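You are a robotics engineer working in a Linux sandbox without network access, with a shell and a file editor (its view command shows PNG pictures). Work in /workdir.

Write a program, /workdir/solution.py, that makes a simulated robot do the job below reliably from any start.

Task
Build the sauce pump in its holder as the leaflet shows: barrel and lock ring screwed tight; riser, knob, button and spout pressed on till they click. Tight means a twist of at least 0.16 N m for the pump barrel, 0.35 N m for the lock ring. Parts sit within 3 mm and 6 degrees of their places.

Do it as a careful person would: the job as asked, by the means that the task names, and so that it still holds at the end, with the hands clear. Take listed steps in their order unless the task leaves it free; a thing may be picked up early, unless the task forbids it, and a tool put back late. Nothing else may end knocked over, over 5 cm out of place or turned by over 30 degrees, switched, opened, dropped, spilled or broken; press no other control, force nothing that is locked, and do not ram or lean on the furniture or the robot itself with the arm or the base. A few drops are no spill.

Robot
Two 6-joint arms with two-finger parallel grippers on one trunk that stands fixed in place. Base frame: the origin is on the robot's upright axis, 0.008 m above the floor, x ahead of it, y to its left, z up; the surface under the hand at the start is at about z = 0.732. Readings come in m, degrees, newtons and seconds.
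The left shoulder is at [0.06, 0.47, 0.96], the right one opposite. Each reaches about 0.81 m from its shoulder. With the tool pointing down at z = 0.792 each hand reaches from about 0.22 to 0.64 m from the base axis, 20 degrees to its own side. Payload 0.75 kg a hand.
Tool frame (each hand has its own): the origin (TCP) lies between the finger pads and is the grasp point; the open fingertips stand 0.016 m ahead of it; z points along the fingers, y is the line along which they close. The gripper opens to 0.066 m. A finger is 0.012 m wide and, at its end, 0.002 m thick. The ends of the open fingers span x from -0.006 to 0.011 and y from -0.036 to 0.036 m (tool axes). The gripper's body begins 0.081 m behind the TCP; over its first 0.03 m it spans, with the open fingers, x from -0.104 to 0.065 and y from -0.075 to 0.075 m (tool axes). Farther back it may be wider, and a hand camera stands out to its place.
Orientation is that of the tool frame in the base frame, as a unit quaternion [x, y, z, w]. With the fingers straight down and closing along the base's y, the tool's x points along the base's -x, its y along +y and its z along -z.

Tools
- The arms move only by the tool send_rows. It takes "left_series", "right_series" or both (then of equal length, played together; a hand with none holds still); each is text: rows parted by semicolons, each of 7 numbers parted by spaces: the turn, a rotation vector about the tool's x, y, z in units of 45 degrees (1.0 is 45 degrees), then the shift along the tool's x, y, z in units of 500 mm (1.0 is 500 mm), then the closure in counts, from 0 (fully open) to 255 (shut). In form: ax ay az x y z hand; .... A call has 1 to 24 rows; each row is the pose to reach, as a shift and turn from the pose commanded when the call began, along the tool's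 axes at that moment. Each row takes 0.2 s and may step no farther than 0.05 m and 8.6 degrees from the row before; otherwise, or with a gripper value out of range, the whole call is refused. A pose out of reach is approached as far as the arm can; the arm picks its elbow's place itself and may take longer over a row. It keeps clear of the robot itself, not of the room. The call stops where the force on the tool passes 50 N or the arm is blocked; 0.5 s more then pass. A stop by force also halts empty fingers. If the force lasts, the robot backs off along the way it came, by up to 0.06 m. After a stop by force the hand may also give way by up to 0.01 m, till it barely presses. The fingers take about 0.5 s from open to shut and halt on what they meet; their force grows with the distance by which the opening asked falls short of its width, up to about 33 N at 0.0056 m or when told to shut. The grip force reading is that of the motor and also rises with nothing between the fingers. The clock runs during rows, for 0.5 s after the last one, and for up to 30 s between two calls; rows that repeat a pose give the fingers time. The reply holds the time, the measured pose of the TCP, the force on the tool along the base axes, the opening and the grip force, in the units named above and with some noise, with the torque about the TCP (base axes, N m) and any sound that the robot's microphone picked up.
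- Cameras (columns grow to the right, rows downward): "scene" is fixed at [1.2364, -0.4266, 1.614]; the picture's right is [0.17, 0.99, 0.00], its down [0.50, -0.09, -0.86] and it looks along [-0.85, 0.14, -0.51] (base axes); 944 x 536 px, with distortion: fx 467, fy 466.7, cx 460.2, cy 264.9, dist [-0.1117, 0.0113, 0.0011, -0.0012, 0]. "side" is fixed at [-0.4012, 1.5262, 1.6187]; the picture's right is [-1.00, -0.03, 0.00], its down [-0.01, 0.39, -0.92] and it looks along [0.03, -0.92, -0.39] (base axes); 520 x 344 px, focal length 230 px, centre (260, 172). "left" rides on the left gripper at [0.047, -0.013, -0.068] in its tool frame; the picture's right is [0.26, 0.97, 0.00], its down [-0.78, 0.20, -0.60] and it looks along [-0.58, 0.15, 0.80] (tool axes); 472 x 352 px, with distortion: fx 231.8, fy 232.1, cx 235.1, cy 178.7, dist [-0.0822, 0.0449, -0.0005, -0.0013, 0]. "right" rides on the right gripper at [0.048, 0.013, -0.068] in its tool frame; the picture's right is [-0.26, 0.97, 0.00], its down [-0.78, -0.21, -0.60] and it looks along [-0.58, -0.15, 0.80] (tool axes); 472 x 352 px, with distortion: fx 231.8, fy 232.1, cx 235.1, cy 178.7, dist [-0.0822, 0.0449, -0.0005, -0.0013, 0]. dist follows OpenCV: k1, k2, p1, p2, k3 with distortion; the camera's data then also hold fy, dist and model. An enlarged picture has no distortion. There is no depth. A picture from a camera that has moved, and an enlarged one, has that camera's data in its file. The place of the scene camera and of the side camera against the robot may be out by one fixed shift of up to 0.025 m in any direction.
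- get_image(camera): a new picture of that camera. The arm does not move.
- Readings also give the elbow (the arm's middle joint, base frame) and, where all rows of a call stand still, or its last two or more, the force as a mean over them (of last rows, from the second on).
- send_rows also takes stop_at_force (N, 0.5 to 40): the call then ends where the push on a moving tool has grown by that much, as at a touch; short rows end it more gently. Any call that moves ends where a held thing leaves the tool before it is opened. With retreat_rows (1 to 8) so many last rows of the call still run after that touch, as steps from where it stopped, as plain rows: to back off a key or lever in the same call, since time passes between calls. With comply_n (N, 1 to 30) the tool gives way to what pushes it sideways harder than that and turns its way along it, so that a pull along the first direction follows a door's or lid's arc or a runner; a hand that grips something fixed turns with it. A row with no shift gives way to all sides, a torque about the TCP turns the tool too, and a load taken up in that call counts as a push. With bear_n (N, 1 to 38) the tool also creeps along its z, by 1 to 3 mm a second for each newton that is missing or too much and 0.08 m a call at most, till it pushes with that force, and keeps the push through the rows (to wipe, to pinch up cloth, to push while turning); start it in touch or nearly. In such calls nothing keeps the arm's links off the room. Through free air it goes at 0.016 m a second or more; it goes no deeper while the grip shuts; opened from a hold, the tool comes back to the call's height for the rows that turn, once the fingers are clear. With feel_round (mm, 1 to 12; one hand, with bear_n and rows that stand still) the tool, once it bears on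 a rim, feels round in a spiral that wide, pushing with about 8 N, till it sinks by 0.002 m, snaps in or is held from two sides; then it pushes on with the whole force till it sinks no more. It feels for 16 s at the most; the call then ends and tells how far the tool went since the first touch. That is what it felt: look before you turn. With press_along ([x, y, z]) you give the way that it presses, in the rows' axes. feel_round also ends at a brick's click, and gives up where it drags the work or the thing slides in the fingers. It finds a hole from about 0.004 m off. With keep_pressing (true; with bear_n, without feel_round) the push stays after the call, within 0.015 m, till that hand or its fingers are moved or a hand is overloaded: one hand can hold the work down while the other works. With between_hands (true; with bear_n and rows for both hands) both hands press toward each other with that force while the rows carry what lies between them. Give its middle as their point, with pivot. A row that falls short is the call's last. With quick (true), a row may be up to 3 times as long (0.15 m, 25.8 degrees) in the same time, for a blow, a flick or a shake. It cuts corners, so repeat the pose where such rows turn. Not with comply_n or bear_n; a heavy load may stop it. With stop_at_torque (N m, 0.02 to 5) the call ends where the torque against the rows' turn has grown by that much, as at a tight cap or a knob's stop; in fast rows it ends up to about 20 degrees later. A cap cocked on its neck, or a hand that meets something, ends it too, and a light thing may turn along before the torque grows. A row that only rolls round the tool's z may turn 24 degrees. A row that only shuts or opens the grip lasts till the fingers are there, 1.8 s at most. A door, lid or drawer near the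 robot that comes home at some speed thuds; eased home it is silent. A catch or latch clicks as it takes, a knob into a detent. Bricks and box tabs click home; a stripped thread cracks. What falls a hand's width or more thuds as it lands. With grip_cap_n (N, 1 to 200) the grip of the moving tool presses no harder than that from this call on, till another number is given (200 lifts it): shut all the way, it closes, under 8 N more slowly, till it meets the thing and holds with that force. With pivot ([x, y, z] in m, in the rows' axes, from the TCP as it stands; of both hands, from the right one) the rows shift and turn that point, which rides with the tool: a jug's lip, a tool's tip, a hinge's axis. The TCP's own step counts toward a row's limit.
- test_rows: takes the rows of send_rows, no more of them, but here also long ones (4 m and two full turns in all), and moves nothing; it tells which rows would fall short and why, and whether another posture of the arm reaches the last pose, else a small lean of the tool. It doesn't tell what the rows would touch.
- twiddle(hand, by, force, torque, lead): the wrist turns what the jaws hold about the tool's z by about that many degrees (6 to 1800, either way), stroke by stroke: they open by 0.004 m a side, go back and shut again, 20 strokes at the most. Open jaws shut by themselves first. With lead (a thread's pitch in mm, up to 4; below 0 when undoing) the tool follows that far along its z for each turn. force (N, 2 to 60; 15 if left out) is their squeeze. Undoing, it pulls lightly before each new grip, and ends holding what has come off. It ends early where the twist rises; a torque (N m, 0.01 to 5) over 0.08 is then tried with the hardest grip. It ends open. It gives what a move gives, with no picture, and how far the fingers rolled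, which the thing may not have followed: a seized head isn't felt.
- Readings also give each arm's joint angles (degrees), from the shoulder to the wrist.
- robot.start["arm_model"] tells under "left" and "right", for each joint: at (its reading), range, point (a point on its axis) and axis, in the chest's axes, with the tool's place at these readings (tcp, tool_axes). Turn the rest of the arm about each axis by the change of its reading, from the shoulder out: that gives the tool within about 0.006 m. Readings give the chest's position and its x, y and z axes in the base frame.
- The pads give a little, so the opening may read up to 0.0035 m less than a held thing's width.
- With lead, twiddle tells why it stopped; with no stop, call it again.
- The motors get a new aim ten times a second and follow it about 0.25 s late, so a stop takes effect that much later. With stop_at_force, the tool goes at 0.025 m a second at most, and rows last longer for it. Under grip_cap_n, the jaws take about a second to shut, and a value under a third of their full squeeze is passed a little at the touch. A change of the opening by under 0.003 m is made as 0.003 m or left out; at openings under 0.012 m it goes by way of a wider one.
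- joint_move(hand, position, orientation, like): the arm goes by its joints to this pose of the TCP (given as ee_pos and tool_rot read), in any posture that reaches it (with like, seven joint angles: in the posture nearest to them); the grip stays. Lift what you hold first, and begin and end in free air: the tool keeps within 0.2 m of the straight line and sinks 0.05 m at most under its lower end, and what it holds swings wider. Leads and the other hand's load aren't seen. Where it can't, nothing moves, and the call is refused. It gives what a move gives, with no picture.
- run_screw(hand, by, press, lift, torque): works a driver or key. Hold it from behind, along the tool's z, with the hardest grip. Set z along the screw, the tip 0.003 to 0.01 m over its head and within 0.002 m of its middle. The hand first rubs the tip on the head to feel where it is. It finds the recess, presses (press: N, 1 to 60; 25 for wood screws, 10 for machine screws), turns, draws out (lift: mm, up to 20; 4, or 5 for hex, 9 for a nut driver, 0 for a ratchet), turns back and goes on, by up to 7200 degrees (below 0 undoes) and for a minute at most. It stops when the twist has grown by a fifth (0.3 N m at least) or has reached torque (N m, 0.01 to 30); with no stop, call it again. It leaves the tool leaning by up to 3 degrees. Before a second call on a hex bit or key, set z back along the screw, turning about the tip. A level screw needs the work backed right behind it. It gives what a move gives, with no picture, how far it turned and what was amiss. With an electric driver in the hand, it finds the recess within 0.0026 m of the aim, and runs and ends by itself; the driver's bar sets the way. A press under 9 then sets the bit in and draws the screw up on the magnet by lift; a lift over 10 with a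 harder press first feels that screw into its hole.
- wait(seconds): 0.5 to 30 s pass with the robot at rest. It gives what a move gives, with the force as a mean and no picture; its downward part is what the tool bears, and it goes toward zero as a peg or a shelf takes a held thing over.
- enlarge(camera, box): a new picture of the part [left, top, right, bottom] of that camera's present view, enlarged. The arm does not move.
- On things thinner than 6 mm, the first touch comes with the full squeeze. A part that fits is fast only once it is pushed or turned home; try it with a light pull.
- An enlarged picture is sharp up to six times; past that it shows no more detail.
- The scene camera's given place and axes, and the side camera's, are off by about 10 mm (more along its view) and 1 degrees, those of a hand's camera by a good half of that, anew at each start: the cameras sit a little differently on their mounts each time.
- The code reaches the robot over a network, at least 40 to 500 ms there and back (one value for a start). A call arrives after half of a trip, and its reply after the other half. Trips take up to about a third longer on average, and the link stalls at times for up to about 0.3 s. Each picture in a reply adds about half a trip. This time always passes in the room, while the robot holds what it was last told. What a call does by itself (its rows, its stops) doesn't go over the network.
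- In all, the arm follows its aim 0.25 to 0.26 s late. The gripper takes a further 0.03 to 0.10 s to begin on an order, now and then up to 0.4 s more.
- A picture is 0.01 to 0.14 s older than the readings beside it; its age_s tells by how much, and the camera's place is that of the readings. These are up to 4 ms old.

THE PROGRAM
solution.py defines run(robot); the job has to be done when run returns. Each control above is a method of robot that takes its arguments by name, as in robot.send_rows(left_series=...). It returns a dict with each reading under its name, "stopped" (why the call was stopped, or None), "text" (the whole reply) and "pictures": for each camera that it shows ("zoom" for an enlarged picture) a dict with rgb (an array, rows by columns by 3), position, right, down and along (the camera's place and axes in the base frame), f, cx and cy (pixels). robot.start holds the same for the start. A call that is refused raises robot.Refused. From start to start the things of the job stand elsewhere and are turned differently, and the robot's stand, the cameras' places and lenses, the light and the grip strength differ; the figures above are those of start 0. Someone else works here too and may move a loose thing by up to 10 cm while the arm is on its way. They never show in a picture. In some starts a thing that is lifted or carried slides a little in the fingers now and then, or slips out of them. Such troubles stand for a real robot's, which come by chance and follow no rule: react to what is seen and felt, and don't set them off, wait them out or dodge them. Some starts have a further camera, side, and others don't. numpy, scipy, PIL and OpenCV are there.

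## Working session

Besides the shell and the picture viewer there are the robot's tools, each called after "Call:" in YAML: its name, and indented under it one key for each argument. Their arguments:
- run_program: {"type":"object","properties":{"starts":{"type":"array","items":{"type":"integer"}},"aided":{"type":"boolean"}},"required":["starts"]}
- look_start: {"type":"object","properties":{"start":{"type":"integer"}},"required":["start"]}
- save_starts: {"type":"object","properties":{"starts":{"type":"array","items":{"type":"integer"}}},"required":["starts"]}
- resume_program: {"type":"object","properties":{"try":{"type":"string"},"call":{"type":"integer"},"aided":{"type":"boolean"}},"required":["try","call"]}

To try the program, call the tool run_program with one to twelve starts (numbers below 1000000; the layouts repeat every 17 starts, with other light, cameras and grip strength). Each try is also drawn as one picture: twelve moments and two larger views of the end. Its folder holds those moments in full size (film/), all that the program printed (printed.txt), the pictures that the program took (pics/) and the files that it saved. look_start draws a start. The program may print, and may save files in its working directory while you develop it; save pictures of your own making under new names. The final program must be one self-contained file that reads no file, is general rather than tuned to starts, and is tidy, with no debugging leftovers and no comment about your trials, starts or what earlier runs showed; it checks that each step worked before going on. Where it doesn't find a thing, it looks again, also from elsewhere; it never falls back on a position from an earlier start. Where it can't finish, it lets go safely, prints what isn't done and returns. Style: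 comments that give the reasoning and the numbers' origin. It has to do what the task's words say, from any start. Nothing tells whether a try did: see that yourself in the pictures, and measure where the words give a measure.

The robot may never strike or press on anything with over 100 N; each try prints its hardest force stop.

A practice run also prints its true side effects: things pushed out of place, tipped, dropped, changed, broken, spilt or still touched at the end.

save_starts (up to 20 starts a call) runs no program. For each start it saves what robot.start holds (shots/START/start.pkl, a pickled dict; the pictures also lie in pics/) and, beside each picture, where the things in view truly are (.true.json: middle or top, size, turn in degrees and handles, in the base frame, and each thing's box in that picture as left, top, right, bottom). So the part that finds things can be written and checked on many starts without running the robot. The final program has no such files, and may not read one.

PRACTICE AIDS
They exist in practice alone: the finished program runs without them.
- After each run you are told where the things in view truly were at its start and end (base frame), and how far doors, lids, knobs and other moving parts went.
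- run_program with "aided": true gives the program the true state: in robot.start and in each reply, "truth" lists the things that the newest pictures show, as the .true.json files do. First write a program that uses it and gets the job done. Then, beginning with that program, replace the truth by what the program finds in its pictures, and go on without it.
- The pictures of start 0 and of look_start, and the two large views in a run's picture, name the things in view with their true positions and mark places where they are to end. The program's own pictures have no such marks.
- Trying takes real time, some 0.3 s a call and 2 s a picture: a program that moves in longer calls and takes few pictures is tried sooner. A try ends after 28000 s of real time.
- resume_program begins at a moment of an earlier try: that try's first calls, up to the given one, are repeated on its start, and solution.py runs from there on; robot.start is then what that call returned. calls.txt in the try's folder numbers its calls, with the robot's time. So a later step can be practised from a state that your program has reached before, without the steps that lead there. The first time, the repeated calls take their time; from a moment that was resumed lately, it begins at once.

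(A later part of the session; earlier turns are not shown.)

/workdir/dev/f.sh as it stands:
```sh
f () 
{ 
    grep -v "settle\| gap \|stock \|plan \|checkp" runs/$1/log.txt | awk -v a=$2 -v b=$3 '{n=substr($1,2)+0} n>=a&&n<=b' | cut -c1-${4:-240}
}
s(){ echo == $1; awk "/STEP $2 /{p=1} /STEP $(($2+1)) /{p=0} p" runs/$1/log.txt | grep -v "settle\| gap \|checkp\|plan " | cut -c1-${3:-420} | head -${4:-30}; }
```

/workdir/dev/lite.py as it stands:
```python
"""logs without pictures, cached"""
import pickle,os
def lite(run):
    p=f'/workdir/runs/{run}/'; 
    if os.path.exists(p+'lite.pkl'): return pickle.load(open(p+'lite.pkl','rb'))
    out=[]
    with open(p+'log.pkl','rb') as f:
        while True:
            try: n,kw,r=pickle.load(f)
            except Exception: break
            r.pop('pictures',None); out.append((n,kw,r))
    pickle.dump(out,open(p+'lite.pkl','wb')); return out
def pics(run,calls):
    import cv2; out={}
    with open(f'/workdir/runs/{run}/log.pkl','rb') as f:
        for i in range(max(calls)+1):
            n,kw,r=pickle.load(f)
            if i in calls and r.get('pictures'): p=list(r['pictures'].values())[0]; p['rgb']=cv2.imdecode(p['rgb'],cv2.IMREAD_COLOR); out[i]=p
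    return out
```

```bash
cd /workdir && cat src/n_build.py
```

```text
# ---------------------------------------------------------------- building the pump

class Step:
    """How a part goes into the pump, in millimetres in the pump's frame.

    Its foot passes the first rim at the height mouth and ends at seat; the landmark is the part that shows where.
    It is let go short above the seat: there its thread begins, or the fingers can follow no farther.
    Below the height rubs it may grip the rod. If it catches on its way down, it hangs tilted by so many degrees.
    """

    def __init__(self, kind, landmark, x, mouth, seat, short=0, opening=12, snaps=False, torque=0.0, rubs=0, hangs=0):
        self.kind, self.landmark, self.snaps, self.torque, self.hangs = kind, landmark, snaps, torque, hangs
        self.seat = pose(position=np.array([x, 0, seat]) * MM)
        self.depth, self.short, self.opening = (mouth - seat - short) * MM, short * MM, opening * MM
        self.rubbing, self.thread = (rubs - seat) * MM, self.short if torque else 0

    def goal(self, pump):
        return Stop(shifted(pump.place @ self.seat, self.short * UP), 0, self.depth + 22 * MM, self.opening)

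    def holds(self, pump, thing):
        """Whether a part sits at this place, or on its thread, as closely as the cameras can tell."""
        place = shifted(pump.place @ self.seat, self.thread * UP)
        found = self.kind.like(thing.place, place)
        shift = apply(found, thing.shape.middle) - apply(place, thing.shape.middle)
        return length(shift[:2]) < 5 * MM and abs(shift[2]) < 4 * MM and distance(place, found)[1] < (self.hangs / 2 or 6)


# The order is the leaflet's.
STEPS = (Step(BLOCK, HOLDER, 0, 18, 5),
         Step(BALL, BLOCK, 0, 39, 17, short=17, opening=5),
         Step(BALL, BLOCK, SPAN, 39, 17, short=22, opening=5),
         Step(BARREL, BLOCK, 0, 39, 27, short=4, opening=24, torque=0.16),
         Step(RISER, BLOCK, SPAN, 39, 27, opening=20, snaps=True),
         Step(SPRING, BARREL, 0, 128, 27, short=76, opening=6),
         Step(PISTON, BARREL, 0, 128, 72),
         Step(GUIDE, BARREL, 0, 178, 118, rubs=163),
         Step(LID, GUIDE, 0, 178, 112, hangs=5),
         Step(LOCK_RING, GUIDE, 0, 178, 115, short=6, torque=0.35),
         Step(RING, LOCK_RING, 0, 178, 142, rubs=163),
         Step(RING, LOCK_RING, 0, 178, 151, rubs=163),
         Step(KNOB, RING, 0, 178, 167, snaps=True),
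         Step(BUTTON, KNOB, 0, 190, 185, snaps=True),
         Step(SPOUT, RISER, SPAN, 136, 119, snaps=True))
PITCH = 2 * MM
EARLY = 150  # degrees; a thread gets tight within 30 degrees of its end
HOLD_DOWN = 12  # newtons that keep the loose valve block in its holder while a thread is turned
PRESSES = range(8, 45, 6)  # newtons; a push fit takes up to about 32
PRESSING_HEIGHT = {RISER: 109 * MM, KNOB: 18 * MM, BUTTON: 15 * MM, SPOUT: 32 * MM}
TURNING_HEIGHT = {BARREL: 86 * MM, LOCK_RING: 22 * MM}  # where the TCP sets the pads on the part's widest ring


class Pump:
    """The parts mounted so far. They move as one, as the valve block has some play in the holder."""

    def __init__(self, bench):
        if not any(thing.kind is HOLDER for thing in bench.things):
            bench.things.append(find_again(bench, HOLDER))
        self.holder = holder = next(thing for thing in bench.things if thing.kind is HOLDER)
        self.parts = []
        self.place = pose(rot_z(bearing(holder.place[:3, 0])), holder.place[:3, 3])

    def part(self, kind):
        return [thing for thing in (self.holder, *self.parts) if thing.kind is kind][-1]

    def loose(self, bench, *kinds):
        return [thing for thing in bench.things if thing.kind in kinds and thing not in self.parts]

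    def move(self, change, landmark):
        self.place = change @ self.place
        for thing in {landmark, *self.parts}:
            thing.place = change @ thing.place

    def sighted(self, bench, landmark):
        """The share of a landmark's lines that its newest picture shows, and by how much the pump is then off."""
        turn = 0.7 if landmark.kind in (HOLDER, BLOCK) else 0.001
        place, share = fit(landmark.shape, landmark.place, landmark.views[-1:], (1.8, 1.8, 2.5, 0.001, 0.001, turn),
                           hiders=bench.hiders(landmark))
        log(" mouth", round(share, 2), (place[:3, 3] - landmark.place[:3, 3]) / MM)
        return share, place @ inverse(landmark.place)


def peek(bench, thing, marks):
    """Take a close-up of these points of a thing, moving the hand aside just so far that its load does not hide them."""
    arm, points, choices = bench.working, bench.obstacles(), []
    room = bench.clearance(arm, arm.q, points).clip(max=SAFE) - 5 * MM
    for reach, heading in [(0, 0), *itertools.product((0.02, 0.04, 0.06, 0.09, 0.12), range(0, 360, 30))]:
        q, fine = arm.solve(shifted(arm.tool, rot_z(heading) @ [reach, 0, 0]))
        if not reach or fine and np.all(bench.clearance(arm, q, points) > room):
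            eye = apply(arm.forward(q), arm.mount[:3, 3])
            again = any(length(eye - view.eye) < 15 * MM for view in thing.views)
            choices.append((bench.shown(arm, q, thing, marks) - 4 * reach - 0.05 * strain(q) - 0.5 * again, q))
    q = max(choices, key=itemgetter(0))[1]
    arm.follow(arm.arc(arm.q, q, 15 * MM))
    bench.held.place = arm.tool @ bench.grip
    thing.views.append(arm.close_up(marks, 1.5))


def locate_mouth(bench, pump, step):
    """Measure the pump's place from the posture that will mount the part, so that the arm's own errors cancel."""
    landmark, mouth = pump.part(step.landmark), apply(pump.place @ step.seat, (step.short + step.depth) * UP)
    away = np.linalg.norm((landmark.skin - mouth) * [1, 1, 3], axis=1)
    marks, landmark.views = landmark.skin[away < away.min() + 15 * MM], []
    share, change = 0, None
    for _ in range(3):
        if share < 1.4 * FOUND:
            peek(bench, landmark, marks[::len(marks) // 40 + 1])
            share, change = max((share, change), pump.sighted(bench, landmark), key=itemgetter(0))
    if share < FOUND:
        raise Trouble(f"the {step.landmark.name} does not show where it should")
    pump.move(change, landmark)
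    return change


def locate_part(bench, pump, thing):
    """Measure a mounted part with the hand that hovers over it: the two arms may disagree by 5 mm."""
    bench.snap(bench.working, thing)
    share, change = pump.sighted(bench, thing)
    if share > 1.2 * FOUND:
        pump.move(change, thing)


def snap_home(bench, place):
    """Press the held part ever harder until it is heard to snap in, or slides in the fingers."""
    lowest = min(height_over(bench, place) - 4 * MM, -2.5 * MM)
    for force in PRESSES:
        if bench.working.snaps or glide(bench, place, [height_over(bench, place) - 1 * MM] * 3, force) < lowest:
            break
    trace()


def press(bench, pump, thing):
    """Press a part home with the tips of the shut fingers."""
    top, points, choices = apply(thing.place, PRESSING_HEIGHT[thing.kind] * UP), bench.obstacles(thing), []
    tip = np.array([PAD_X, 0, TIP_Z])
    for arm, lean, heading in itertools.product(bench.arms, range(0, 46, 5), SPINS):
        tool = tool_pose(top, heading, lean) @ pose(position=-tip)
        q, fine = arm.solve([tool, shifted(tool, 25 * MM * UP)])
        if fine.all() and elbow_room(points, tool, 0, 0) > 2 * MM:
            choices.append(((lean / 25) ** 2 + strain(q).max(), arm, tool))
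    if not choices:
        raise Trouble("no hand can press it")
    _, arm, tool = min(choices, key=itemgetter(0))
    bench.travel(arm, arm.postures(shifted(tool, 25 * MM * UP)), 0)
    locate_part(bench, pump, thing)
    tool = shifted(tool, apply(thing.place, PRESSING_HEIGHT[thing.kind] * UP) - top)
    arm.settle(shifted(tool, 7 * MM * UP), -UP, 1.2 * MM, tip)
    arm.snaps = 0
    for force in (0, 2, 4, *PRESSES):
        if not arm.snaps and length((arm.tool - tool)[:2, 3]) < 5 * MM:
            arm.bear([shifted(tool, (arm.tool[2, 3] - tool[2, 3] - (2 if force < 8 else 1) * MM) * UP)] * 3, force, tip)
            log(" press", force, miss(arm, tool), arm.force, extra(arm))
    arm.bear([arm.tool] * 2, 0)
    arm.move(shifted(tool, 25 * MM * UP), 8 * MM)
    if not arm.snaps:
        print(f"The {thing.kind.name} was pressed on firmly, but no click was heard.")


def draw_out(bench, place, depth):
    """Lift the held part straight out of a place. Returns whether it came clear."""
    arm = bench.working
    for more in (18 * MM, 30 * MM):
        heights = np.linspace(height_over(bench, place), depth + more, 14)
        arm.follow(arm.postures([shifted(place, height * UP) @ inverse(bench.grip) for height in heights]))
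        if height_over(bench, place) > depth + 8 * MM:
            return True
    return False


def line_up(bench, pump, step, thing):
    """Get a part to hang just above its mouth. Returns its pose at its place."""
    goal = step.goal(pump)
    off = thing.middle - apply(goal.place, thing.shape.middle)
    if not bench.held and length(off[:2]) < 5 * MM and -5 * MM < off[2] < step.rubbing:
        # It sticks on the rod. If it were lifted, the piston would come along.
        take(bench, thing, next_hold(bench, thing, goal, False), 0)
        if bench.held:
            return shifted(thing.kind.like(goal.place, thing.place), (thing.place - goal.place)[:3, 3] * [1, 1, 0])
    place = bring(bench, thing, goal)
    arm, place = bench.working, locate_mouth(bench, pump, step) @ place
    arm.move(shifted(place, (step.depth + 18 * MM) * UP) @ inverse(bench.grip), 12 * MM)
    arm.settle(shifted(place, (step.depth + 4 * MM) * UP) @ inverse(bench.grip), -UP, 0.8 * MM, bench.grip[:3, 3])
    return place


def insert(bench, pump, step, thing):
    """Lower a part into its place and let go. Returns whether it was heard to snap in."""
    place = line_up(bench, pump, step, thing)
    arm = bench.working
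    arm.snaps = 0
    try:
        # Heights are known to 2 mm or so. Apart from the button's, no rim is under 7 mm above a part's place.
        # What is let drop the last part of its way has but one rim to pass.
        lowest, home = (1 * MM, 0.6 * step.depth) if step.short > step.thread else (-4 * MM, min(4.5 * MM, 0.6 * step.depth))
        if step.depth:
            place = feed(bench, place, lowest, home, step.rubbing)
        if step.hangs:
            stir(bench, place)
        elif height_over(bench, place) > max(2 * MM, step.rubbing) and not arm.snaps:
            check_grip(bench)
        if step.snaps:
            snap_home(bench, place)
    except Lost:
        raise
    except Trouble:
        trace()
        # A part that grips the rod is left there, as it would draw the piston out.
        if not arm.snaps and height_over(bench, place) > step.rubbing and draw_out(bench, place, step.depth):
            raise
    log(" release", true(thing.kind.name))
    let_go(bench, step.opening)
    return arm.snaps > 0


def shows_in_place(bench, pump, step, thing):
    """Look whether a part that was let go has come to its place: from where the hand is, then from elsewhere.

    A slight tilt shows only from the side. So does the piston, whose head looks like the barrel's bore from above.
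    """
    expected = thing.kind.like(shifted(pump.place @ step.seat, step.thread * UP))
    hanging = [expected @ pose(rot_y(-step.hangs), 2 * MM * UP)] if step.hangs else []
    for slant in (55, 45) if hanging or step.kind is PISTON else (None, 5, 35):
        thing.place = expected
        if slant:
            bench.look(thing, slant)
        else:
            bench.snap(bench.working, thing)
        share = bench.measure(thing, (1.5, 1.5, 1.5, 2, 2, 2), 1 + len(hanging), hanging)
        log(" after", round(share, 2), fmt(inverse(expected) @ thing.place), true(thing.kind.name))
        if share > max(FOUND, 0.6 * thing.clarity) and step.holds(pump, thing):
            return True
    return False


def longest_stroke(bench, thing):
    """The arm and its poses, 4 degrees apart, that turn a mounted part farthest clockwise.

    An upright hand only rolls its wrist. Where the arms are too short for that, a leaning hand circles the part.
    """
    points, centre, best = bench.obstacles(thing), apply(thing.place, TURNING_HEIGHT[thing.kind] * UP), (0, None, None)
    for arm, lean, roll in itertools.product(bench.arms, range(0, 41, 5), (0, 180)):
        tools = np.array([tool_pose(centre, -heading, lean, roll) for heading in range(0, 720, 4)])
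        q, fine = arm.solve([tools, drawn_back(tools, 22 * MM)])
        good = fine.all(0) & (strain(q).max(0) < 1.2)
        good[1:] &= np.abs(np.diff(q[0], axis=0)).max(1) < 0.3
        for run in np.split(np.arange(len(tools)), np.nonzero(~good)[0]):
            run = run[1:73]
            merit = len(run) * np.exp(-lean / 30 - strain(q[0, run]).sum() / (len(run) + 1))
            if merit > best[0] and all(elbow_room(points, tool, FULL_GAP, FULL_GAP) > 0 for tool in tools[run[::4]]):
                best = merit, arm, tools[run]
    if best[1] is None:
        raise Trouble("no hand can turn it")
    return best[1:]


def turn(arm, first, span, left, torque, force):
    """Turn the gripped part by up to span degrees. Returns how far it went, whether it is tight and whether the pads slid.

    The twist is read between short calls, as a stop on torque misses a thread that is tight from the outset.
    The calls get shorter still when few degrees of the thread are left.
    """
    # The joints' friction shows in the reading, the more so the more the hand leans.
    friction = 0.12 + 0.12 * length(first[:2, 2])
    start, width, angle, firm, miss = shifted(first, (arm.tool[2, 3] - first[2, 3]) * UP), arm.gap, 0, 0, np.zeros(3)
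    arm.bear([start] * 2, force)
    while angle < span and firm < 2 and abs(arm.gap - width) < 2 * MM and length(miss) < 4.5 * MM:
        step = 1 if arm.moment[2] > friction + 0.13 else np.clip(left - angle - 20, 4, 32)
        angles = np.linspace(angle, min(angle + step, span), int(step / 4) + 2)[1:]
        tools = [shifted(turned(start, rot_z(-each), start[:3, 3]), -PITCH * each / 360 * UP) for each in angles]
        arm.bear(tools, force)
        angle, miss = angles[-1], (arm.tool - tools[-1])[:3, 3]
        firm = firm + 1 if arm.moment[2] > torque + friction + 0.12 else 0
        _tr.append(f"{angle:.0f}:{arm.moment[2]:.2f}/{arm.force[2]:.0f}/{distance(arm.tool, tools[-1])[1]:.1f}/{distance(arm.tool, tools[-1])[0] / MM:.1f}{extra(arm)}")
    trace()
    arm.bear([arm.tool] * 2, 0)
    return angle, firm >= 2, miss[2] < -3.5 * MM


def screw(bench, pump, step, thing):
    """Turn a part that stands on its thread until it is tight, stroke by stroke."""
    arm, tools = longest_stroke(bench, thing)
    log(" stroke", arm.name, len(tools) * 4, "lean", round(angle_between(tools[0][:3, 2], -UP)), np.degrees(arm.solve(tools[[0, -1]])[0]).round().tolist())
    begun, force, higher = thing.place, HOLD_DOWN, 0
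    left = 360 * (begun - pump.place @ step.seat)[2, 3] / PITCH
    bench.travel(arm, arm.postures(drawn_back(tools[0], 45 * MM)), FULL_GAP)
    locate_part(bench, pump, thing)
    while True:
        first = shifted(tools[0], (thing.place - begun)[:3, 3] + higher * UP)
        arm.settle(first, first[:3, 2], 1.5 * MM)
        arm.set_gap(0)
        angle, tight, slid = turn(arm, first, 4 * len(tools) - 4, 0 if higher else left, step.torque, force)
        left -= angle
        thing.place = shifted(pump.place @ step.seat, PITCH * max(left, 0) / 360 * UP)
        # Slippery pads need their hold for the twist. A thread may take up to a turn to catch.
        force, done = max(force - 4 * slid, 4), tight or left < -400
        if tight and left > EARLY and higher < 4 * MM:
            # The fingertips may have rubbed on what is below.
            done, higher = False, higher + 2.5 * MM
        arm.set_gap(FULL_GAP)
        arm.move(drawn_back(arm.tool, (45 if done else 22) * MM), 8 * MM)
        if done:
            break
        arm.follow(arm.postures(drawn_back(tools[:int(angle / 4) + 1:2][::-1], 22 * MM)))
    log(" tight", tight, left, force, true(thing.kind.name))
    if not tight:
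        print(f"The {thing.kind.name} was turned until the fingers slipped, but the full twist was not felt.")
    elif left > EARLY:
        print(f"The {thing.kind.name} is tight {left:.0f} degrees before the end of its thread, so it may sit high.")


def in_the_way(bench, pump, ghost, thing):
    """Whether a part lies where these points of the pump will be, or will be hard to take once they are there."""
    away = cKDTree(ghost).query(thing.skin)[0].min()
    # The fingers that set the valve block down come to just above the holder's wall, which a ball hardly tops.
    if away < (6 if thing.kind is BALL else 25) * MM or away > 0.25:
        return away < 0.25
    choices, points = sorted(picks(bench, thing), key=itemgetter(0)), bench.obstacles(thing)

    def easiest(*clouds, best=np.inf):
        for hold in choices:
            if hold.cost < best:
                best = min(best, hold.cost + sum(crowding(cloud, hold) for cloud in clouds))
        return best

    if easiest(points) == np.inf:
        points = bench.obstacles(*pump.loose(bench, *PARTS))
    limit = easiest(points) + STOPOVER
    return limit <= easiest(points, ghost, best=limit) < np.inf


def blocker(bench, pump, step, thing):
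    """A loose part near this one or near its goal, without which there would be a way; or None."""
    goal, others = step.goal(pump), [other for other in pump.loose(bench, *PARTS) if other is not thing]
    for other in sorted(others, key=lambda other: cdist(other.skin, [thing.middle, goal.place[:3, 3]]).min())[:5]:
        bench.things.remove(other)
        first = cheapest_chain(bench, thing, goal, free_stops(bench, thing), False)[1]
        bench.things.append(other)
        if first:
            return other
    return None


def find_on_pump(bench, pump, step):
    """A part that sits anywhere on its way into the pump, or None."""
    for height in np.arange(step.thread, step.short + step.depth + 10 * MM, 20 * MM):
        merit, thing = examine(bench, step.kind, [shifted(pump.place @ step.seat, (height + more * MM) * UP) for more in (0, -7, 7)])
        if merit > FOUND:
            return thing
    return None


def recover(bench, pump, step, thing, ghost):
    """Find a part that got lost, on its way from where it was last seen to where its ghost is."""
    bench.things.remove(thing)
    if length((ghost.middle - apply(pump.place @ step.seat, thing.shape.middle))[:2]) < 20 * MM:
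        bench.ghosts = [ghost]
        found = find_on_pump(bench, pump, step)
    else:
        merit, found = examine(bench, thing.kind, [thing.place]) if sunk(bench, thing.kind, thing.place) > -15 * MM else (0, None)
        found = merit > 1.3 * FOUND and found
    found = found or find_again(bench, step.kind, thing.middle, ghost.middle)
    thing.place, thing.views, bench.ghosts = found.place, found.views, []
    bench.things.append(thing)
    log("found", thing.middle, true(thing.kind.name))


def persist(bench, pump, step, thing, action, clearing=False):
    """Carry out an action on a part. If it goes wrong, start over, and first find the part unless it is still held."""
    for tries_left in reversed(range(7)):
        try:
            if bench.held and tries_left == 3:
                # A new grip is rid of any error in how the old one was measured.
                set_aside(bench, pump, step, thing)
            return action(bench, pump, step, thing)
        except Trouble as trouble:
            print(f"{thing.kind.name}: {trouble}")
            log("TROUBLE", trouble, true(thing.kind.name), extra(bench.working))
            ghost = Thing(step.kind, bench.working.tool @ bench.grip if bench.held else thing.place)
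            if isinstance(trouble, Lost) or not bench.held:
                free_hand(bench)
            if not tries_left:
                raise
            other = isinstance(trouble, Barred) and not (clearing or bench.held) and blocker(bench, pump, step, thing)
        if other:
            log("ASIDE blocker", other.kind.name)
            persist(bench, pump, [later for later in STEPS if later.kind is other.kind][-1], other, set_aside, True)
        elif not bench.held:
            recover(bench, pump, step, thing, ghost)


def set_aside(bench, pump, step, thing):
    bring(bench, thing, step.goal(pump), aside=True)


def set_in(bench, pump, step, thing):
    """Get a part to its place. Returns whether it was heard to snap in."""
    if not bench.held and step.holds(pump, thing):
        return False
    snapped = insert(bench, pump, step, thing)
    if not shows_in_place(bench, pump, step, thing):
        if not snapped:
            raise Lost("it does not show at its place")
        # Pulling it off would lift the whole pump.
        print(f"The {thing.kind.name} has clicked, but does not show quite at its place.")
    return snapped


def fasten(bench, pump, step, thing):
    """Screw or press on a part that is in place. It is not taken off again, as the valve block would come along."""
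    thing.place = shifted(pump.place @ step.seat, step.thread * UP)
    for tries_left in reversed(range(3)):
        try:
            return screw(bench, pump, step, thing) if step.torque else press(bench, pump, thing)
        except Trouble as trouble:
            print(f"{thing.kind.name}: {trouble}")
            log("TROUBLE", trouble, true(thing.kind.name), extra(bench.working))
            free_hand(bench)
            if not tries_left:
                raise
        check_pump(bench, pump)


def check_pump(bench, pump):
    """Look whether the valve block still sits in its holder."""
    block = pump.part(BLOCK)
    bench.look(block, 45)
    place, share = fit(block.shape, block.place, block.views[-1:], (2, 2, 1, 1, 1, 1), hiders=bench.hiders(block))
    if share < FOUND or BLOCK.apart(place, block.place) > 6 * MM:
        raise Trouble("the valve block has left its holder")


def carry_out(bench, pump, step):
    """One step of the leaflet, after moving the later parts that it would cover up."""
    if step.kind in (BLOCK, BARREL, RISER, LID):
        ghost = apply(pump.place @ step.seat, step.kind.shape.skin)
        for later in STEPS[STEPS.index(step) + 1:]:
            for thing in pump.loose(bench, later.kind):
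                if in_the_way(bench, pump, ghost, thing):
                    log("ASIDE", thing.kind.name)
                    persist(bench, pump, later, thing, set_aside)
    if not pump.loose(bench, step.kind):
        bench.things.append(find_again(bench, step.kind))
    thing = pump.loose(bench, step.kind)[0]
    snapped = persist(bench, pump, step, thing, set_in)
    if step.torque or step.snaps and not snapped:
        fasten(bench, pump, step, thing)
    thing.place = pump.place @ step.seat
    pump.parts.append(thing)


def withdraw(bench):
    """Put down what is still held, and take the hands clear."""
    for _ in range(3):
        if bench.held:
            points = bench.obstacles()
            choices = [hold for stop in free_stops(bench, bench.held) + [Stop(bench.origin, 5 * STOPOVER)] for hold in puts(bench, stop)]
            if choices:
                put_down(bench, min(choices, key=lambda hold: hold.cost + crowding(points, hold)))
    if bench.working:
        bench.travel(bench.working, PARKED)


def run(robot):
    bench, steps = Bench(robot), list(STEPS)
    try:
        take_stock(bench)
        pump = Pump(bench)
        while steps:
            carry_out(bench, pump, steps[0])
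            del steps[0]
    except (Trouble, robot.Refused) as trouble:
        print(f"Stopped: {trouble}. Not done:", ", ".join(step.kind.name for step in steps))
    try:
        withdraw(bench)
    except (Trouble, robot.Refused) as trouble:
        print(f"The hands are not back at rest: {trouble}")
```

```bash
cd /workdir && cat src/j_bench.py; cat tmp/hv.py tmp/hx.py tmp/hw.py
```

```text
# ---------------------------------------------------------------- moving about and looking

SAFE = 20 * MM  # kept from all things on the way; the arm cuts corners by up to 15 mm
FLOOR = 40 * MM  # a further height kept on the way: together they clear a lying barrel that someone has moved


class Thing:
    def __init__(self, kind, place):
        self.kind, self.shape, self.place, self.views = kind, kind.shape, kind.like(place), []
        self.clarity = 0  # the share of its lines that showed when it was picked up

    @property
    def middle(self):
        return apply(self.place, self.shape.middle)

    @property
    def skin(self):
        return apply(self.place, self.shape.skin)


def strain(q):
    """A cost for postures near the joints' limits, where the arm is least exact and has no room to correct."""
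    _, shoulder, elbow, forearm, wrist, roll = np.moveaxis(np.abs(np.degrees(q)), -1, 0)
    excess = [(shoulder - 65) / 4, (50 - elbow) / 18, (forearm - 60) / 35, (35 - wrist) / 15, (wrist - 103) / 14,
              (roll - 150) / 18]
    return (np.maximum(excess, 0) ** 2).sum(0)


def hand_clearance(points, gap):
    """Least distances of the fingers and of the gripper's body from points in tool axes."""
    folded = np.stack([points[..., 0], np.abs(points[..., 1]) - gap / 2, points[..., 2]], -1)
    return FINGERS[1].depth(folded).min(-1, initial=1), HAND_BODY.depth(points).min(-1, initial=1)


class Bench:
    """The arms and what is known to lie on the table. One arm works at a time while the other is parked."""

    def __init__(self, robot):
        self.arms = [Arm(robot, "left"), Arm(robot, "right")]
        self.table, self.things, self.ghosts, self.shunned = 0.738, [], [], []
        self.edges = self.neutral = self.working = None
        self.held = self.grip = self.width = self.origin = None

    def margin(self, points):
        """How far points lie within the table's edges."""
        return -(points[..., :2] @ self.edges[:, :2].T + self.edges[:, 2]).max(-1)

    def obstacles(self, *but):
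        """Points on the things known, and on the ghosts of those that may still be where they were lost."""
        skins = [thing.skin for thing in self.things + self.ghosts if thing not in (self.held, *but)]
        return np.vstack([np.zeros((0, 3)), *skins])

    def hiders(self, *but):
        return [(thing.shape, thing.place) for thing in self.things if thing not in but]

    def clearance(self, arm, q, points, gap=None):
        """The least distances of an arm and its load from these points and from the level floor above the table."""
        tool, joints, _ = arm.chain(q)
        local, gap = apply(inverse(tool), points), arm.gap if gap is None else gap
        local = local[np.linalg.norm(local + [0, 0, 0.06], axis=1) < 0.26]
        corners = np.vstack([finger_corners(gap), HAND_BODY.points])
        forearm = joints[3] - joints[2]
        high = points[points[:, 2] > joints[3, 2] - 0.1] - joints[2]
        high -= np.outer(np.clip(high @ forearm / FOREARM ** 2, 0, 1), forearm)
        gaps = [*hand_clearance(local, gap), np.linalg.norm(high, axis=1).min(initial=1) - 45 * MM]
        if self.held and arm is self.working:
            shape = self.held.shape
            corners = np.vstack([corners, apply(self.grip, shape.skin)])
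            local = apply(inverse(self.grip), local)
            gaps.append(shape.depth(local[np.linalg.norm(local - shape.middle, axis=1) < shape.radius + SAFE]).min(initial=1))
        return np.array([min(gaps), (corners @ tool[2, :3]).min() + tool[2, 3] - self.table - FLOOR])

    def climb(self, arm, q, back, height):
        """Postures from q back along the fingers, then up to a height; toward the shoulder if the reach needs it."""
        path = [q]
        for by in np.arange(0.025, back + 0.01, 0.025):
            posture, fine = arm.solve(drawn_back(arm.forward(q), by))
            if not fine:
                break
            path.append(posture)
        for _ in range(20):
            tool = arm.forward(path[-1])
            rise, inward = min(self.table + height - tool[2, 3], 0.03), arm.inward(tool[:3, 3])
            if rise < 3 * MM:
                break
            choices, fine = arm.solve([shifted(tool, rise * UP + pull * inward) for pull in np.arange(0, 0.05, 0.005)])
            fine &= np.abs(choices - path[-1]).max(1) < 0.5
            path.append(choices[fine.argmax()] if fine.any() else path[-1] - [0, rise / 0.5, 0, 0, 0, 0])
        return path

    def travel(self, arm, goal, gap=None):
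        """Go to a posture by the lowest way that is free. The fingers take a new gap once they have climbed clear."""
        if self.working not in (None, arm):
            self.travel(self.working, PARKED)
        self.working, points = arm, self.obstacles()
        ends = [(q, width, self.clearance(arm, q, points, width) - 3 * MM, arm.forward(q)[:3, 3])
                for q, width in ((arm.q, None), (goal, gap))]

        @cache
        def lack(q, width):
            # Near its ends the way may be as tight as they are.
            needed = np.min([room + np.array([0.25, 0.5]) * length(arm.forward(q)[:3, 3] - end)
                             for _, _, room, end in ends], axis=0).clip(max=SAFE)
            return max(*(needed - self.clearance(arm, q, points, width)) / needed.clip(4 * MM), 0)

        def rated(path, width):
            clear = all(arm.clear_of_body(arm.forward(q)) for q in path[1:])
            return max(0.5 * (not clear), *(lack(tuple(q), width) for q in path)), path

        best = (0.7, None, None)
        for height in (0, 0.08, 0.11, 0.14, 0.18, 0.22, 0.27, 0.33, 0.4):
            up, down = (min((rated(self.climb(arm, q, back, height), width) for back in (0, 0.05, 0.1)), key=itemgetter(0))
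                        for q, width, _, _ in ends)
            across = rated([up[1][-1], *arm.arc(up[1][-1], down[1][-1], 0.03)], gap)
            best = min(best, (max(up[0], across[0], down[0]), up[1][1:], across[1][1:] + down[1][-2::-1]), key=itemgetter(0))
            if best[0] == 0:
                break
        if best[0]: log(" travel lack", round(best[0], 2))
        _, up, rest = best
        if rest is None:
            raise Trouble("there is no free way for the arm")
        if gap is not None:
            if up:
                arm.follow(up)
            arm.want_gap(gap)
        arm.follow(rest if gap is not None else up + rest)

    def shown(self, arm, q, thing, marks):
        """The share of these points on a thing that an arm's camera would see past the other things and its fingers."""
        view = View(arm.lens, arm, arm.as_read(q))
        hiders = view.hiders + self.hiders(thing, self.held) + ([(self.held.shape, view.tool @ self.grip)] if self.held else [])
        hidden = [shape.hides(apply(inverse(place), marks), apply(inverse(place), view.eye)) for shape, place in hiders]
        return (view.contains(view.project(marks), 8) & ~np.any(hidden, axis=0)).mean()

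    def viewpoint(self, arms, thing, slant):
        """An arm and a posture from which a thing shows at about this slant, from a side not seen yet."""
        middle, points, choices = thing.middle, self.obstacles(), []
        back = max(2.6 * thing.shape.radius - 0.1, 0)
        # Where the thing is to stand in tool axes: ahead of the fingers, or on the side that the camera faces.
        stances = np.array([(0.005, 0, 0.1), (0.005, 0, 0.15), (-0.05, 0, 0.08), (-0.1, 0, 0.06), (-0.08, 0, 0.15)])
        stances += back * unit(stances - [0.047, 0, -0.068])
        for arm in arms:
            outward = bearing(middle - arm.shoulder)
            turns = [tool_pose((0, 0, 0), outward + side, lean, roll - side) for roll in range(-150, 151, 30)
                     for side, lean in ((0, 0), (0, 20), (0, 40), (0, 55), (60, 30), (-60, 30), (180, 20))]
            tools = np.array([shifted(turn, middle - turn[:3, :3] @ stance) for turn in turns for stance in stances])
            q, fine = arm.solve(tools)
            sights = (tools @ arm.mount)[:, :3, 3] - middle
            cost = (strain(q) + np.abs(q - arm.q).max(1) / 3 + 1.5 * (arm is not self.working)
                    + 15 * np.linalg.norm(sights, axis=1) + np.abs(np.degrees(np.arccos(unit(sights)[:, 2])) - slant) / 10)
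            for view in thing.views[-3:]:
                cost += 5 * np.exp(7 * (unit(sights) @ unit(view.eye - middle) - 1))
            choices += [(cost[k], arm, q[k]) for k in np.nonzero(fine)[0]]
        best, marks = (np.inf, None, None), thing.skin[::len(thing.skin) // 20 + 1]
        for cost, arm, q in sorted(choices, key=itemgetter(0)):
            if cost >= best[0]:
                break
            if self.clearance(arm, q, points).min() > SAFE:
                best = min(best, (cost + 6 * (1 - self.shown(arm, q, thing, marks)), arm, q), key=itemgetter(0))
        if best[1] is None:
            raise Trouble(f"no camera gets a view of the {thing.kind.name}")
        return best[1:]

    def snap(self, arm, thing, margin=8 * MM):
        """A close-up of a thing from where the arm stands."""
        around = margin * np.vstack([np.eye(3), -np.eye(3)])
        thing.views.append(arm.close_up((thing.skin[::5, None] + around).reshape(-1, 3)))

    def look(self, thing, slant, margin=8 * MM):
        arm, q = self.viewpoint([self.working] if self.held else self.arms, thing, slant)
        self.travel(arm, q)
        self.snap(arm, thing, margin)

    def measure(self, thing, spread, count=2, others=()):
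        """Fit a thing to its newest close-ups, also from other poses. Returns the share of its lines that were met."""
        places = [*thing.kind.lookalikes(thing.place), *others]
        place, share = match(thing.kind, places, thing.views[-count:], spread, self.hiders(thing))
        thing.place = thing.kind.like(place, thing.place)
        if thing.kind is BALL:
            # Balls glint with 0.45 or more, other round things with 0.3 at the most.
            share *= ramp(np.mean([glint(view, thing.middle) for view in thing.views[-count:]]), 0.15, 0.4)
        return share
import sys; sys.path.insert(0,'dev')
from off import *
from lite import lite
L=lite(sys.argv[1]); a,z=int(sys.argv[2]),int(sys.argv[3])
print(BARREL.bulk.mass)
for k in range(a,z+1):
    n,kw,r=L[k]
    if n!='send_rows': continue
    h=[x for x in kw if x.endswith('series')][0][:-7]
    q=np.array(r[h+'_joint angles'])[JOINTS]
    print(k,h,kw[h+'_series'].count(';')+1,q,'B',round(float(burden(np.radians(q),BARREL.bulk.mass)),3),r[h+'_ft_force'],r[h+'_moment'],(r['stopped'] or '')[:17])
import sys; sys.path.insert(0,'dev')
from replay import *
import numpy as np
np.set_printoptions(precision=1,suppress=True,linewidth=200)
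run,a,z=sys.argv[1],int(sys.argv[2]),int(sys.argv[3])
def patch(G,R):
    r0=G['Arm'].read; last=[0]
    def read(s,reply):
        r0(s,reply)
        if R.calls>=a:
            T,J,A=s.chain(s.motors); tau=np.cross(A,T[:3,3]-J)@s.force+A@s.moment
            print(R.calls,'dt',round(reply['time_s']-last[0],1),'q',np.degrees(s.motors[[1,2,4]]),'q-aim',np.degrees(s.motors-s.aim)[[1,2,4]],'tau',tau[[1,2,4]],'own',round(9.81*float(G['burden'](s.motors,0)),1),'lev',(100*G['levers'](s.motors)).round(),'load',round(s.load,1),(reply['stopped'] or '')[:17],[l for l in reply['text'].split('\n') if 'allow' in l or 'longer' in l][:1] if len(sys.argv)>4 else '')
        last[0]=reply['time_s']
    G['Arm'].read=read
replay(run,[z],patch,a)
import sys,re; sys.path.insert(0,'dev')
from off import *
from lite import lite
rows=[]
for p in sorted(glob.glob('runs/0*')):
    run=p[5:]
    if int(run[:3])<43 or not os.path.exists(p+'/s2.pkl'): continue
    T=open(p+'/log.txt').read(); m=re.search(r'\[(\d+)\] STEP 3.*?(\[(\d+)\]  stroke|\Z)',T,re.S)
    if not m: continue
    F=[float(x) for l in m[0].split('\n') if ' path' in l for x in re.findall(r'F(-?\d+)',l)[:1]]
    L=lite(run); a=int(m[1]); z=int(m[3] or len(L)-1)
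    W=[];B={'left':0,'right':0}
    for n,kw,r in L[a:z]:
        if n!='send_rows': continue
        h=[x for x in kw if x.endswith('series')][0][:-7]
        if kw[h+'_series'].endswith('255') and r[h+'_finger_gap']>.03:
            B[h]=max(B[h],float(burden(np.radians(np.array(r[h+'_joint angles'])[JOINTS]),.4)))
            if kw[h+'_series'].count(';')>9: W.append(r[h+'_ft_force'][2])
    try: st=[round(x.stickiness[1],2) for x in state(p,'s2.pkl')['b'].arms]
    except Exception as e: st=None
    print(run,'W',np.round(np.median(W),1) if W else None,'B',[round(x,2) for x in B.values()],st and [float(x) for x in st],'blocked',sum(bool(r.get('stopped')) and 'blocked' in r['stopped'] for n,kw,r in L),flush=True)
```

```bash
cd /workdir && export OMP_NUM_THREADS=1 && . dev/f.sh; f 054_start100 215 330 170 | head -120; python3 tmp/hv.py 054_start100 218 262
```

```text
[217]  after 0.85 [-0.24  0.73  0.89] [0. 0. 0.] [([0.496, -0.019, 0.766], 63.0, 5, [0.757, 0.775]), ([0.493, -0.085, 0.766], -13.0, 1, [0.758, 0.774])]
[217] STEP 3 pump barrel
[217] hold right lean 35 [ 0.34 -0.05  0.77] pick [ 67.  61.  53. -27.  90. 134.]
[220]  hover 0.51 [-1.39 -2.13 -0.16] [-0.53  0.97 -0.  ]
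[225]  in hand 0.51 [0.72 0.47 0.01] [0.02 0.4  0.03] 0.0424 [([0.329, -0.054, 0.77], -21.0, 87, [0.739, 0.801])] [0.331, -0.053, 0.769]
[225] hold right lean 50 [ 0.5  -0.02  0.82] goal [34. 50. 72. 64. 44. 83.]
[226] TROUBLE the arm met something [([0.325, -0.063, 0.774], 18.0, 89, [0.743, 0.804])] stopped in row 4 (right hand): the arm was blocked; the commanded pose is now the
[226] hold right lean 50 [ 0.5  -0.02  0.82] goal [34. 50. 72. 64. 44. 83.]
[227] TROUBLE the arm met something [([0.321, -0.07, 0.78], 33.0, 90, [0.749, 0.81])] stopped in row 6 (right hand): the arm was blocked; the commanded pose is now the me
[227] hold right lean 50 [ 0.5  -0.02  0.82] goal [34. 50. 72. 64. 44. 83.]
[228] TROUBLE the arm met something [([0.317, -0.077, 0.791], 40.0, 92, [0.758, 0.825])] stopped in row 6 (right hand): the arm was blocked; the commanded pose is now the
[228] hold right lean 50 [ 0.34 -0.13  0.79] put [35. 54. 70. 36. 92. 39.]
[231]  in hand 0.55 [ 0.02 -0.04  0.02] [ 0.05 -0.06  0.06] 0.0424 [([0.337, -0.125, 0.823], -15.0, 1, [0.771, 0.874])] [0.338, -0.123, 0.822]
[243]  path (2.1 0.8 25.8 F-3) (1.9 0.5 21.6 F-3) (1.8 0.7 17.5 F-3) (2.1 0.8 14.3 F-3) (1.6 0.2 10.6 F-3) (1.2 0.1 6.2 F-3) (1.4 0.2 1.6 F-3) (1.8 0.3 -0.8 F-0) (2.0 0.6
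[246] hold right lean 20 [ 0.34 -0.13  0.83] pick [ 57.  37.  81. -12.  77. 146.]
[249]  hover 0.5 [ 2.74 -0.1  -1.05] [-0.11 -0.32  0.  ]
[253]  in hand 0.49 [-0.02  0.47 -0.46] [ 0.07  0.21 -0.02] 0.0528 [([0.335, -0.124, 0.823], -16.0, 0, [0.773, 0.874])] [0.337, -0.123, 0.822]
[253] hold right lean 20 [ 0.5  -0.02  0.86] goal [46. 50. 53.  1. 57. -3.]
[256]  in hand 0.47 [ 0.07 -0.01 -0.05] [ 0.1  -0.12 -0.04] 0.0528 [([0.495, -0.025, 0.843], 118.0, 1, [0.792, 0.894])] [0.496, -0.021, 0.843]
[258]  mouth 0.51 [-0.7   0.54  0.64]
[269]  path (-0.6 0.1 9.8 F-3) (0.4 -0.3 7.2 F-1) (0.4 -0.2 7.3 F-0) (0.1 -0.4 7.2 F-1) (0.8 0.7 7.5 F1) (0.8 0.7 7.5 F3)
[273]  in hand 0.5 [ 0.49 -0.06 -0.2 ] [-0.44 -3.98  0.16] 0.0525 [([0.498, -0.018, 0.83], 119.0, 5, [0.777, 0.883])] [0.499, -0.015, 0.83]
[273]  path (1.7 1.0 7.8 F1) (1.5 0.1 7.5 F-1) (1.7 2.3 7.7 F1)
[275] TROUBLE it has shifted in the fingers [([0.495, -0.021, 0.848], 120.0, 4, [0.795, 0.9])] 
[275] hold right lean 20 [ 0.5  -0.02  0.86] goal [46. 50. 52.  1. 58. -3.]
[277]  in hand 0.47 [ 0.6  -0.06 -0.15] [-0.63 -4.87  0.23] 0.0525 [([0.497, -0.019, 0.846], 120.0, 4, [0.793, 0.899])] [0.498, -0.016, 0.845]
[277] hold right lean 15 [ 0.5  -0.02  0.86] goal [46. 55. 42. -0. 68. -2.]
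[279]  in hand 0.5 [-0.02  0.    0.  ] [ 0.05 -0.05 -0.01] 0.0525 [([0.498, -0.02, 0.86], 120.0, 1, [0.809, 0.911])] [0.499, -0.017, 0.86]
[280] TROUBLE the arm met something [([0.506, -0.039, 0.841], 120.0, 1, [0.791, 0.892])] stopped in row 8 (right hand): the arm was blocked; the commanded pose is now the
[280] hold right lean 15 [ 0.5  -0.02  0.86] goal [46. 55. 42.  0. 68. -2.]
[282]  in hand 0.49 [ 0.05  0.   -0.07] [ 0.07  0.01 -0.02] 0.0525 [([0.495, -0.018, 0.857], 119.0, 0, [0.806, 0.908])] [0.496, -0.015, 0.857]
[283] TROUBLE the arm met something [([0.471, -0.007, 0.836], 119.0, 2, [0.785, 0.888])] stopped in row 10 (right hand): the arm was blocked; the commanded pose is now th
[283] hold right lean 15 [ 0.5  -0.02  0.86] goal [46. 55. 42.  0. 68. -2.]
[285]  in hand 0.5 [ 0.04  0.03 -0.04] [-0.05 -0.01  0.01] 0.0525 [([0.5, -0.019, 0.859], 120.0, 1, [0.808, 0.91])] [0.5, -0.016, 0.859]
[286] TROUBLE the arm met something [([0.473, -0.01, 0.832], 119.0, 2, [0.781, 0.884])] stopped in row 9 (right hand): the arm was blocked; the commanded pose is now the 
[286] Traceback (most recent call last):
[287] Traceback (most recent call last):
[287] END 3 cpu 115 sim 718.3
0.3998258118583011
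218 right 1 [29.6 41.8 72.2 33.9 59.2 99.9] B 1.186 [-0.9, -0.5, -4.1] [0.08, -0.09, -0.05] 
219 right 15 [ 68.6  62.   43.4 -25.9  98.6 135. ] B 1.247 [0.0, 2.1, 1.7] [-0.15, -0.04, -0.02] 
221 right 17 [ 66.8  61.5  51.5 -27.6  91.4 136.9] B 1.223 [4.7, 12.7, -2.9] [-0.13, 0.08, -0.08] 
222 right 13 [ 66.9  61.5  51.8 -27.2  91.4 136.8] B 1.221 [4.9, 10.8, -2.1] [-0.1, 0.09, -0.06] 
223 right 1 [ 66.9  61.3  52.3 -27.4  91.1 137.1] B 1.219 [0.0, 2.2, 0.5] [0.17, -0.04, 0.04] 
224 right 4 [ 67.   60.9  52.9 -27.1  93.1 135.9] B 1.21 [9.4, 23.3, -17.1] [0.13, -0.06, 0.07] 
226 right 24 [ 66.9  60.9  53.1 -26.9  96.1 134.1] B 1.201 [1.2, 1.2, -3.9] [-0.16, -0.06, -0.02] stopped in row 4 
227 right 24 [ 66.9  60.6  53.3 -26.9  98.5 132.6] B 1.194 [2.0, 3.6, -5.3] [-0.19, -0.05, -0.03] stopped in row 6 
228 right 24 [ 66.9  60.1  53.  -26.8 102.1 130.2] B 1.188 [1.6, 4.8, -5.0] [-0.17, -0.06, -0.02] stopped in row 6 
229 right 24 [35.1 50.4 70.6 35.9 94.9 44.6] B 1.107 [-3.0, -3.1, -2.8] [-0.01, 0.11, 0.01] 
230 right 1 [35.1 50.4 70.6 35.9 94.8 44.6] B 1.107 [-3.2, -2.3, -3.7] [-0.01, 0.1, 0.05] 
232 right 6 [35.  50.7 71.3 36.2 94.3 44. ] B 1.103 [2.4, 0.7, -3.2] [-0.08, 0.07, 0.08] 
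233 right 6 [35.  51.2 71.3 36.2 94.  43.9] B 1.104 [-6.0, -3.3, -3.1] [-0.06, 0.06, 0.08] 
234 right 6 [35.  51.8 71.1 36.2 93.8 43.7] B 1.105 [-3.2, -3.3, -2.9] [-0.08, 0.04, 0.12] 
235 right 6 [35.  52.1 71.1 36.2 93.4 43.4] B 1.106 [-4.3, -3.3, -3.3] [-0.1, 0.09, 0.14] 
236 right 6 [34.9 52.5 71.1 36.2 93.3 43.1] B 1.106 [-4.9, -2.9, -3.2] [-0.06, 0.1, 0.13] 
237 right 6 [34.9 53.1 71.1 36.2 92.9 43. ] B 1.106 [-6.9, -5.0, -2.6] [-0.05, 0.02, 0.03] 
238 right 6 [34.9 53.7 70.7 36.2 92.7 42.8] B 1.109 [-7.7, -5.8, -2.8] [-0.06, 0.05, 0.13] 
239 right 6 [34.9 54.  70.7 36.2 92.4 42.7] B 1.109 [-4.3, -4.8, -0.5] [-0.2, 0.12, 0.12] 
240 right 6 [34.9 54.  70.7 36.3 92.4 42.7] B 1.109 [-8.6, -7.6, 2.6] [-0.25, 0.02, 0.04] 
241 right 6 [34.9 54.1 70.5 36.3 92.5 42.8] B 1.11 [-8.0, -6.4, 1.6] [-0.05, 0.02, -0.02] 
242 right 6 [34.9 54.1 70.6 36.4 92.5 42.8] B 1.11 [-4.8, -3.0, 2.3] [-0.12, 0.14, -0.01] 
243 right 6 [34.9 54.1 70.6 36.4 92.5 42.9] B 1.11 [-1.6, -2.7, 7.0] [-0.28, 0.25, 0.08] 
244 right 2 [34.9 54.1 70.6 36.4 92.5 42.9] B 1.11 [1.9, 2.4, -3.1] [-0.07, 0.14, -0.02] 
245 right 1 [34.9 54.1 70.6 36.4 92.5 42.8] B 1.11 [2.8, 1.2, -3.1] [-0.01, 0.07, 0.0] 
246 right 10 [ 30.7  56.   55.8  35.  104.7  46.7] B 1.173 [-10.7, -6.7, 1.4] [0.11, -0.11, -0.08] 
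247 right 5 [ 30.7  49.2  51.2  37.4 113.4  53.1] B 1.163 [-1.6, -0.1, -3.8] [0.03, -0.18, -0.08] 
248 right 20 [ 57.4  36.2  76.1 -11.3  84.9 149.5] B 1.062 [1.4, 2.2, 3.0] [-0.08, 0.08, -0.04] 
250 right 17 [ 56.4  37.8  81.4 -12.4  77.9 150. ] B 1.049 [0.5, 2.2, 2.4] [-0.08, 0.11, -0.06] 
251 right 1 [ 56.4  37.8  81.6 -12.5  77.7 150.1] B 1.048 [2.3, 4.9, 11.3] [-0.22, 0.44, -0.12] 
252 right 4 [ 56.4  35.   79.9 -12.   81.8 149.3] B 1.042 [0.4, 0.1, -11.2] [0.06, -0.09, 0.05] 
254 right 24 [45.1 48.3 50.8  1.4 62.4  0.8] B 1.301 [1.9, 2.0, -3.2] [-0.08, 0.09, -0.02] 
255 right 2 [45.1 48.3 51.   1.4 62.1  0.8] B 1.301 [1.4, 2.5, -2.9] [-0.17, 0.1, 0.02] 
257 right 13 [39.2 46.  57.6  4.3 59.4 -6.4] B 1.271 [17.4, 15.7, -5.5] [-0.09, 0.15, -0.01] 
259 right 6 [45.2 48.3 50.2  1.1 62.8  0.8] B 1.303 [-10.7, -10.7, -6.7] [0.15, -0.09, -0.02] 
260 right 11 [45.2 48.8 52.3  1.4 59.6  0.8] B 1.304 [2.2, 1.5, -2.8] [-0.19, 0.12, -0.03] 
261 right 16 [45.2 48.8 51.7  1.3 60.2  0.8] B 1.305 [2.0, 2.5, -2.9] [-0.14, 0.1, 0.02] 
262 right 16 [45.3 48.8 52.4  1.3 59.3  0.9] B 1.304 [2.5, 2.5, -2.8] [-0.12, 0.12, -0.05] 
```

```bash
cd /workdir && grep -n "bulk\|Bulk" src/*.py | cut -c1-200
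```

```text
src/f_parts.py:17:Bulk = namedtuple("Bulk", "centre mass")
src/f_parts.py:64:    def bulk(self):
src/f_parts.py:69:        return Bulk(cloud[inside].mean(0), inside.mean() * np.prod(high - low) * (7900 if self.colour == "steel" else 1300))
src/f_parts.py:74:            place = turned(rest, rot_z(heading) @ rot_y(tilt) @ rot_z(-heading), apply(rest, self.bulk.centre))
src/f_parts.py:79:            rises = np.diff([apply(tipped(heading, tilt), self.bulk.centre)[2] for tilt in range(3, 49, 3)]) > 0.02 * MM
src/f_parts.py:94:        heights = ups @ self.bulk.centre - (ups @ points.T).min(1)
src/l_plan.py:95:    lever = np.cross(apply(stop.place, kind.bulk.centre) - tools[:, :3, 3] - 8 * MM * tools[:, :3, 2], tools[:, :3, 1])[:, 2]
src/l_plan.py:103:        total = cost + strain(q).max(0) + 6 * ramp(burden(q[0], kind.bulk.mass), HEAVY - 0.05, HEAVY + 0.15) ** 2
src/m_handle.py:95:    arm.load, start = thing.kind.bulk.mass, arm.tool
```

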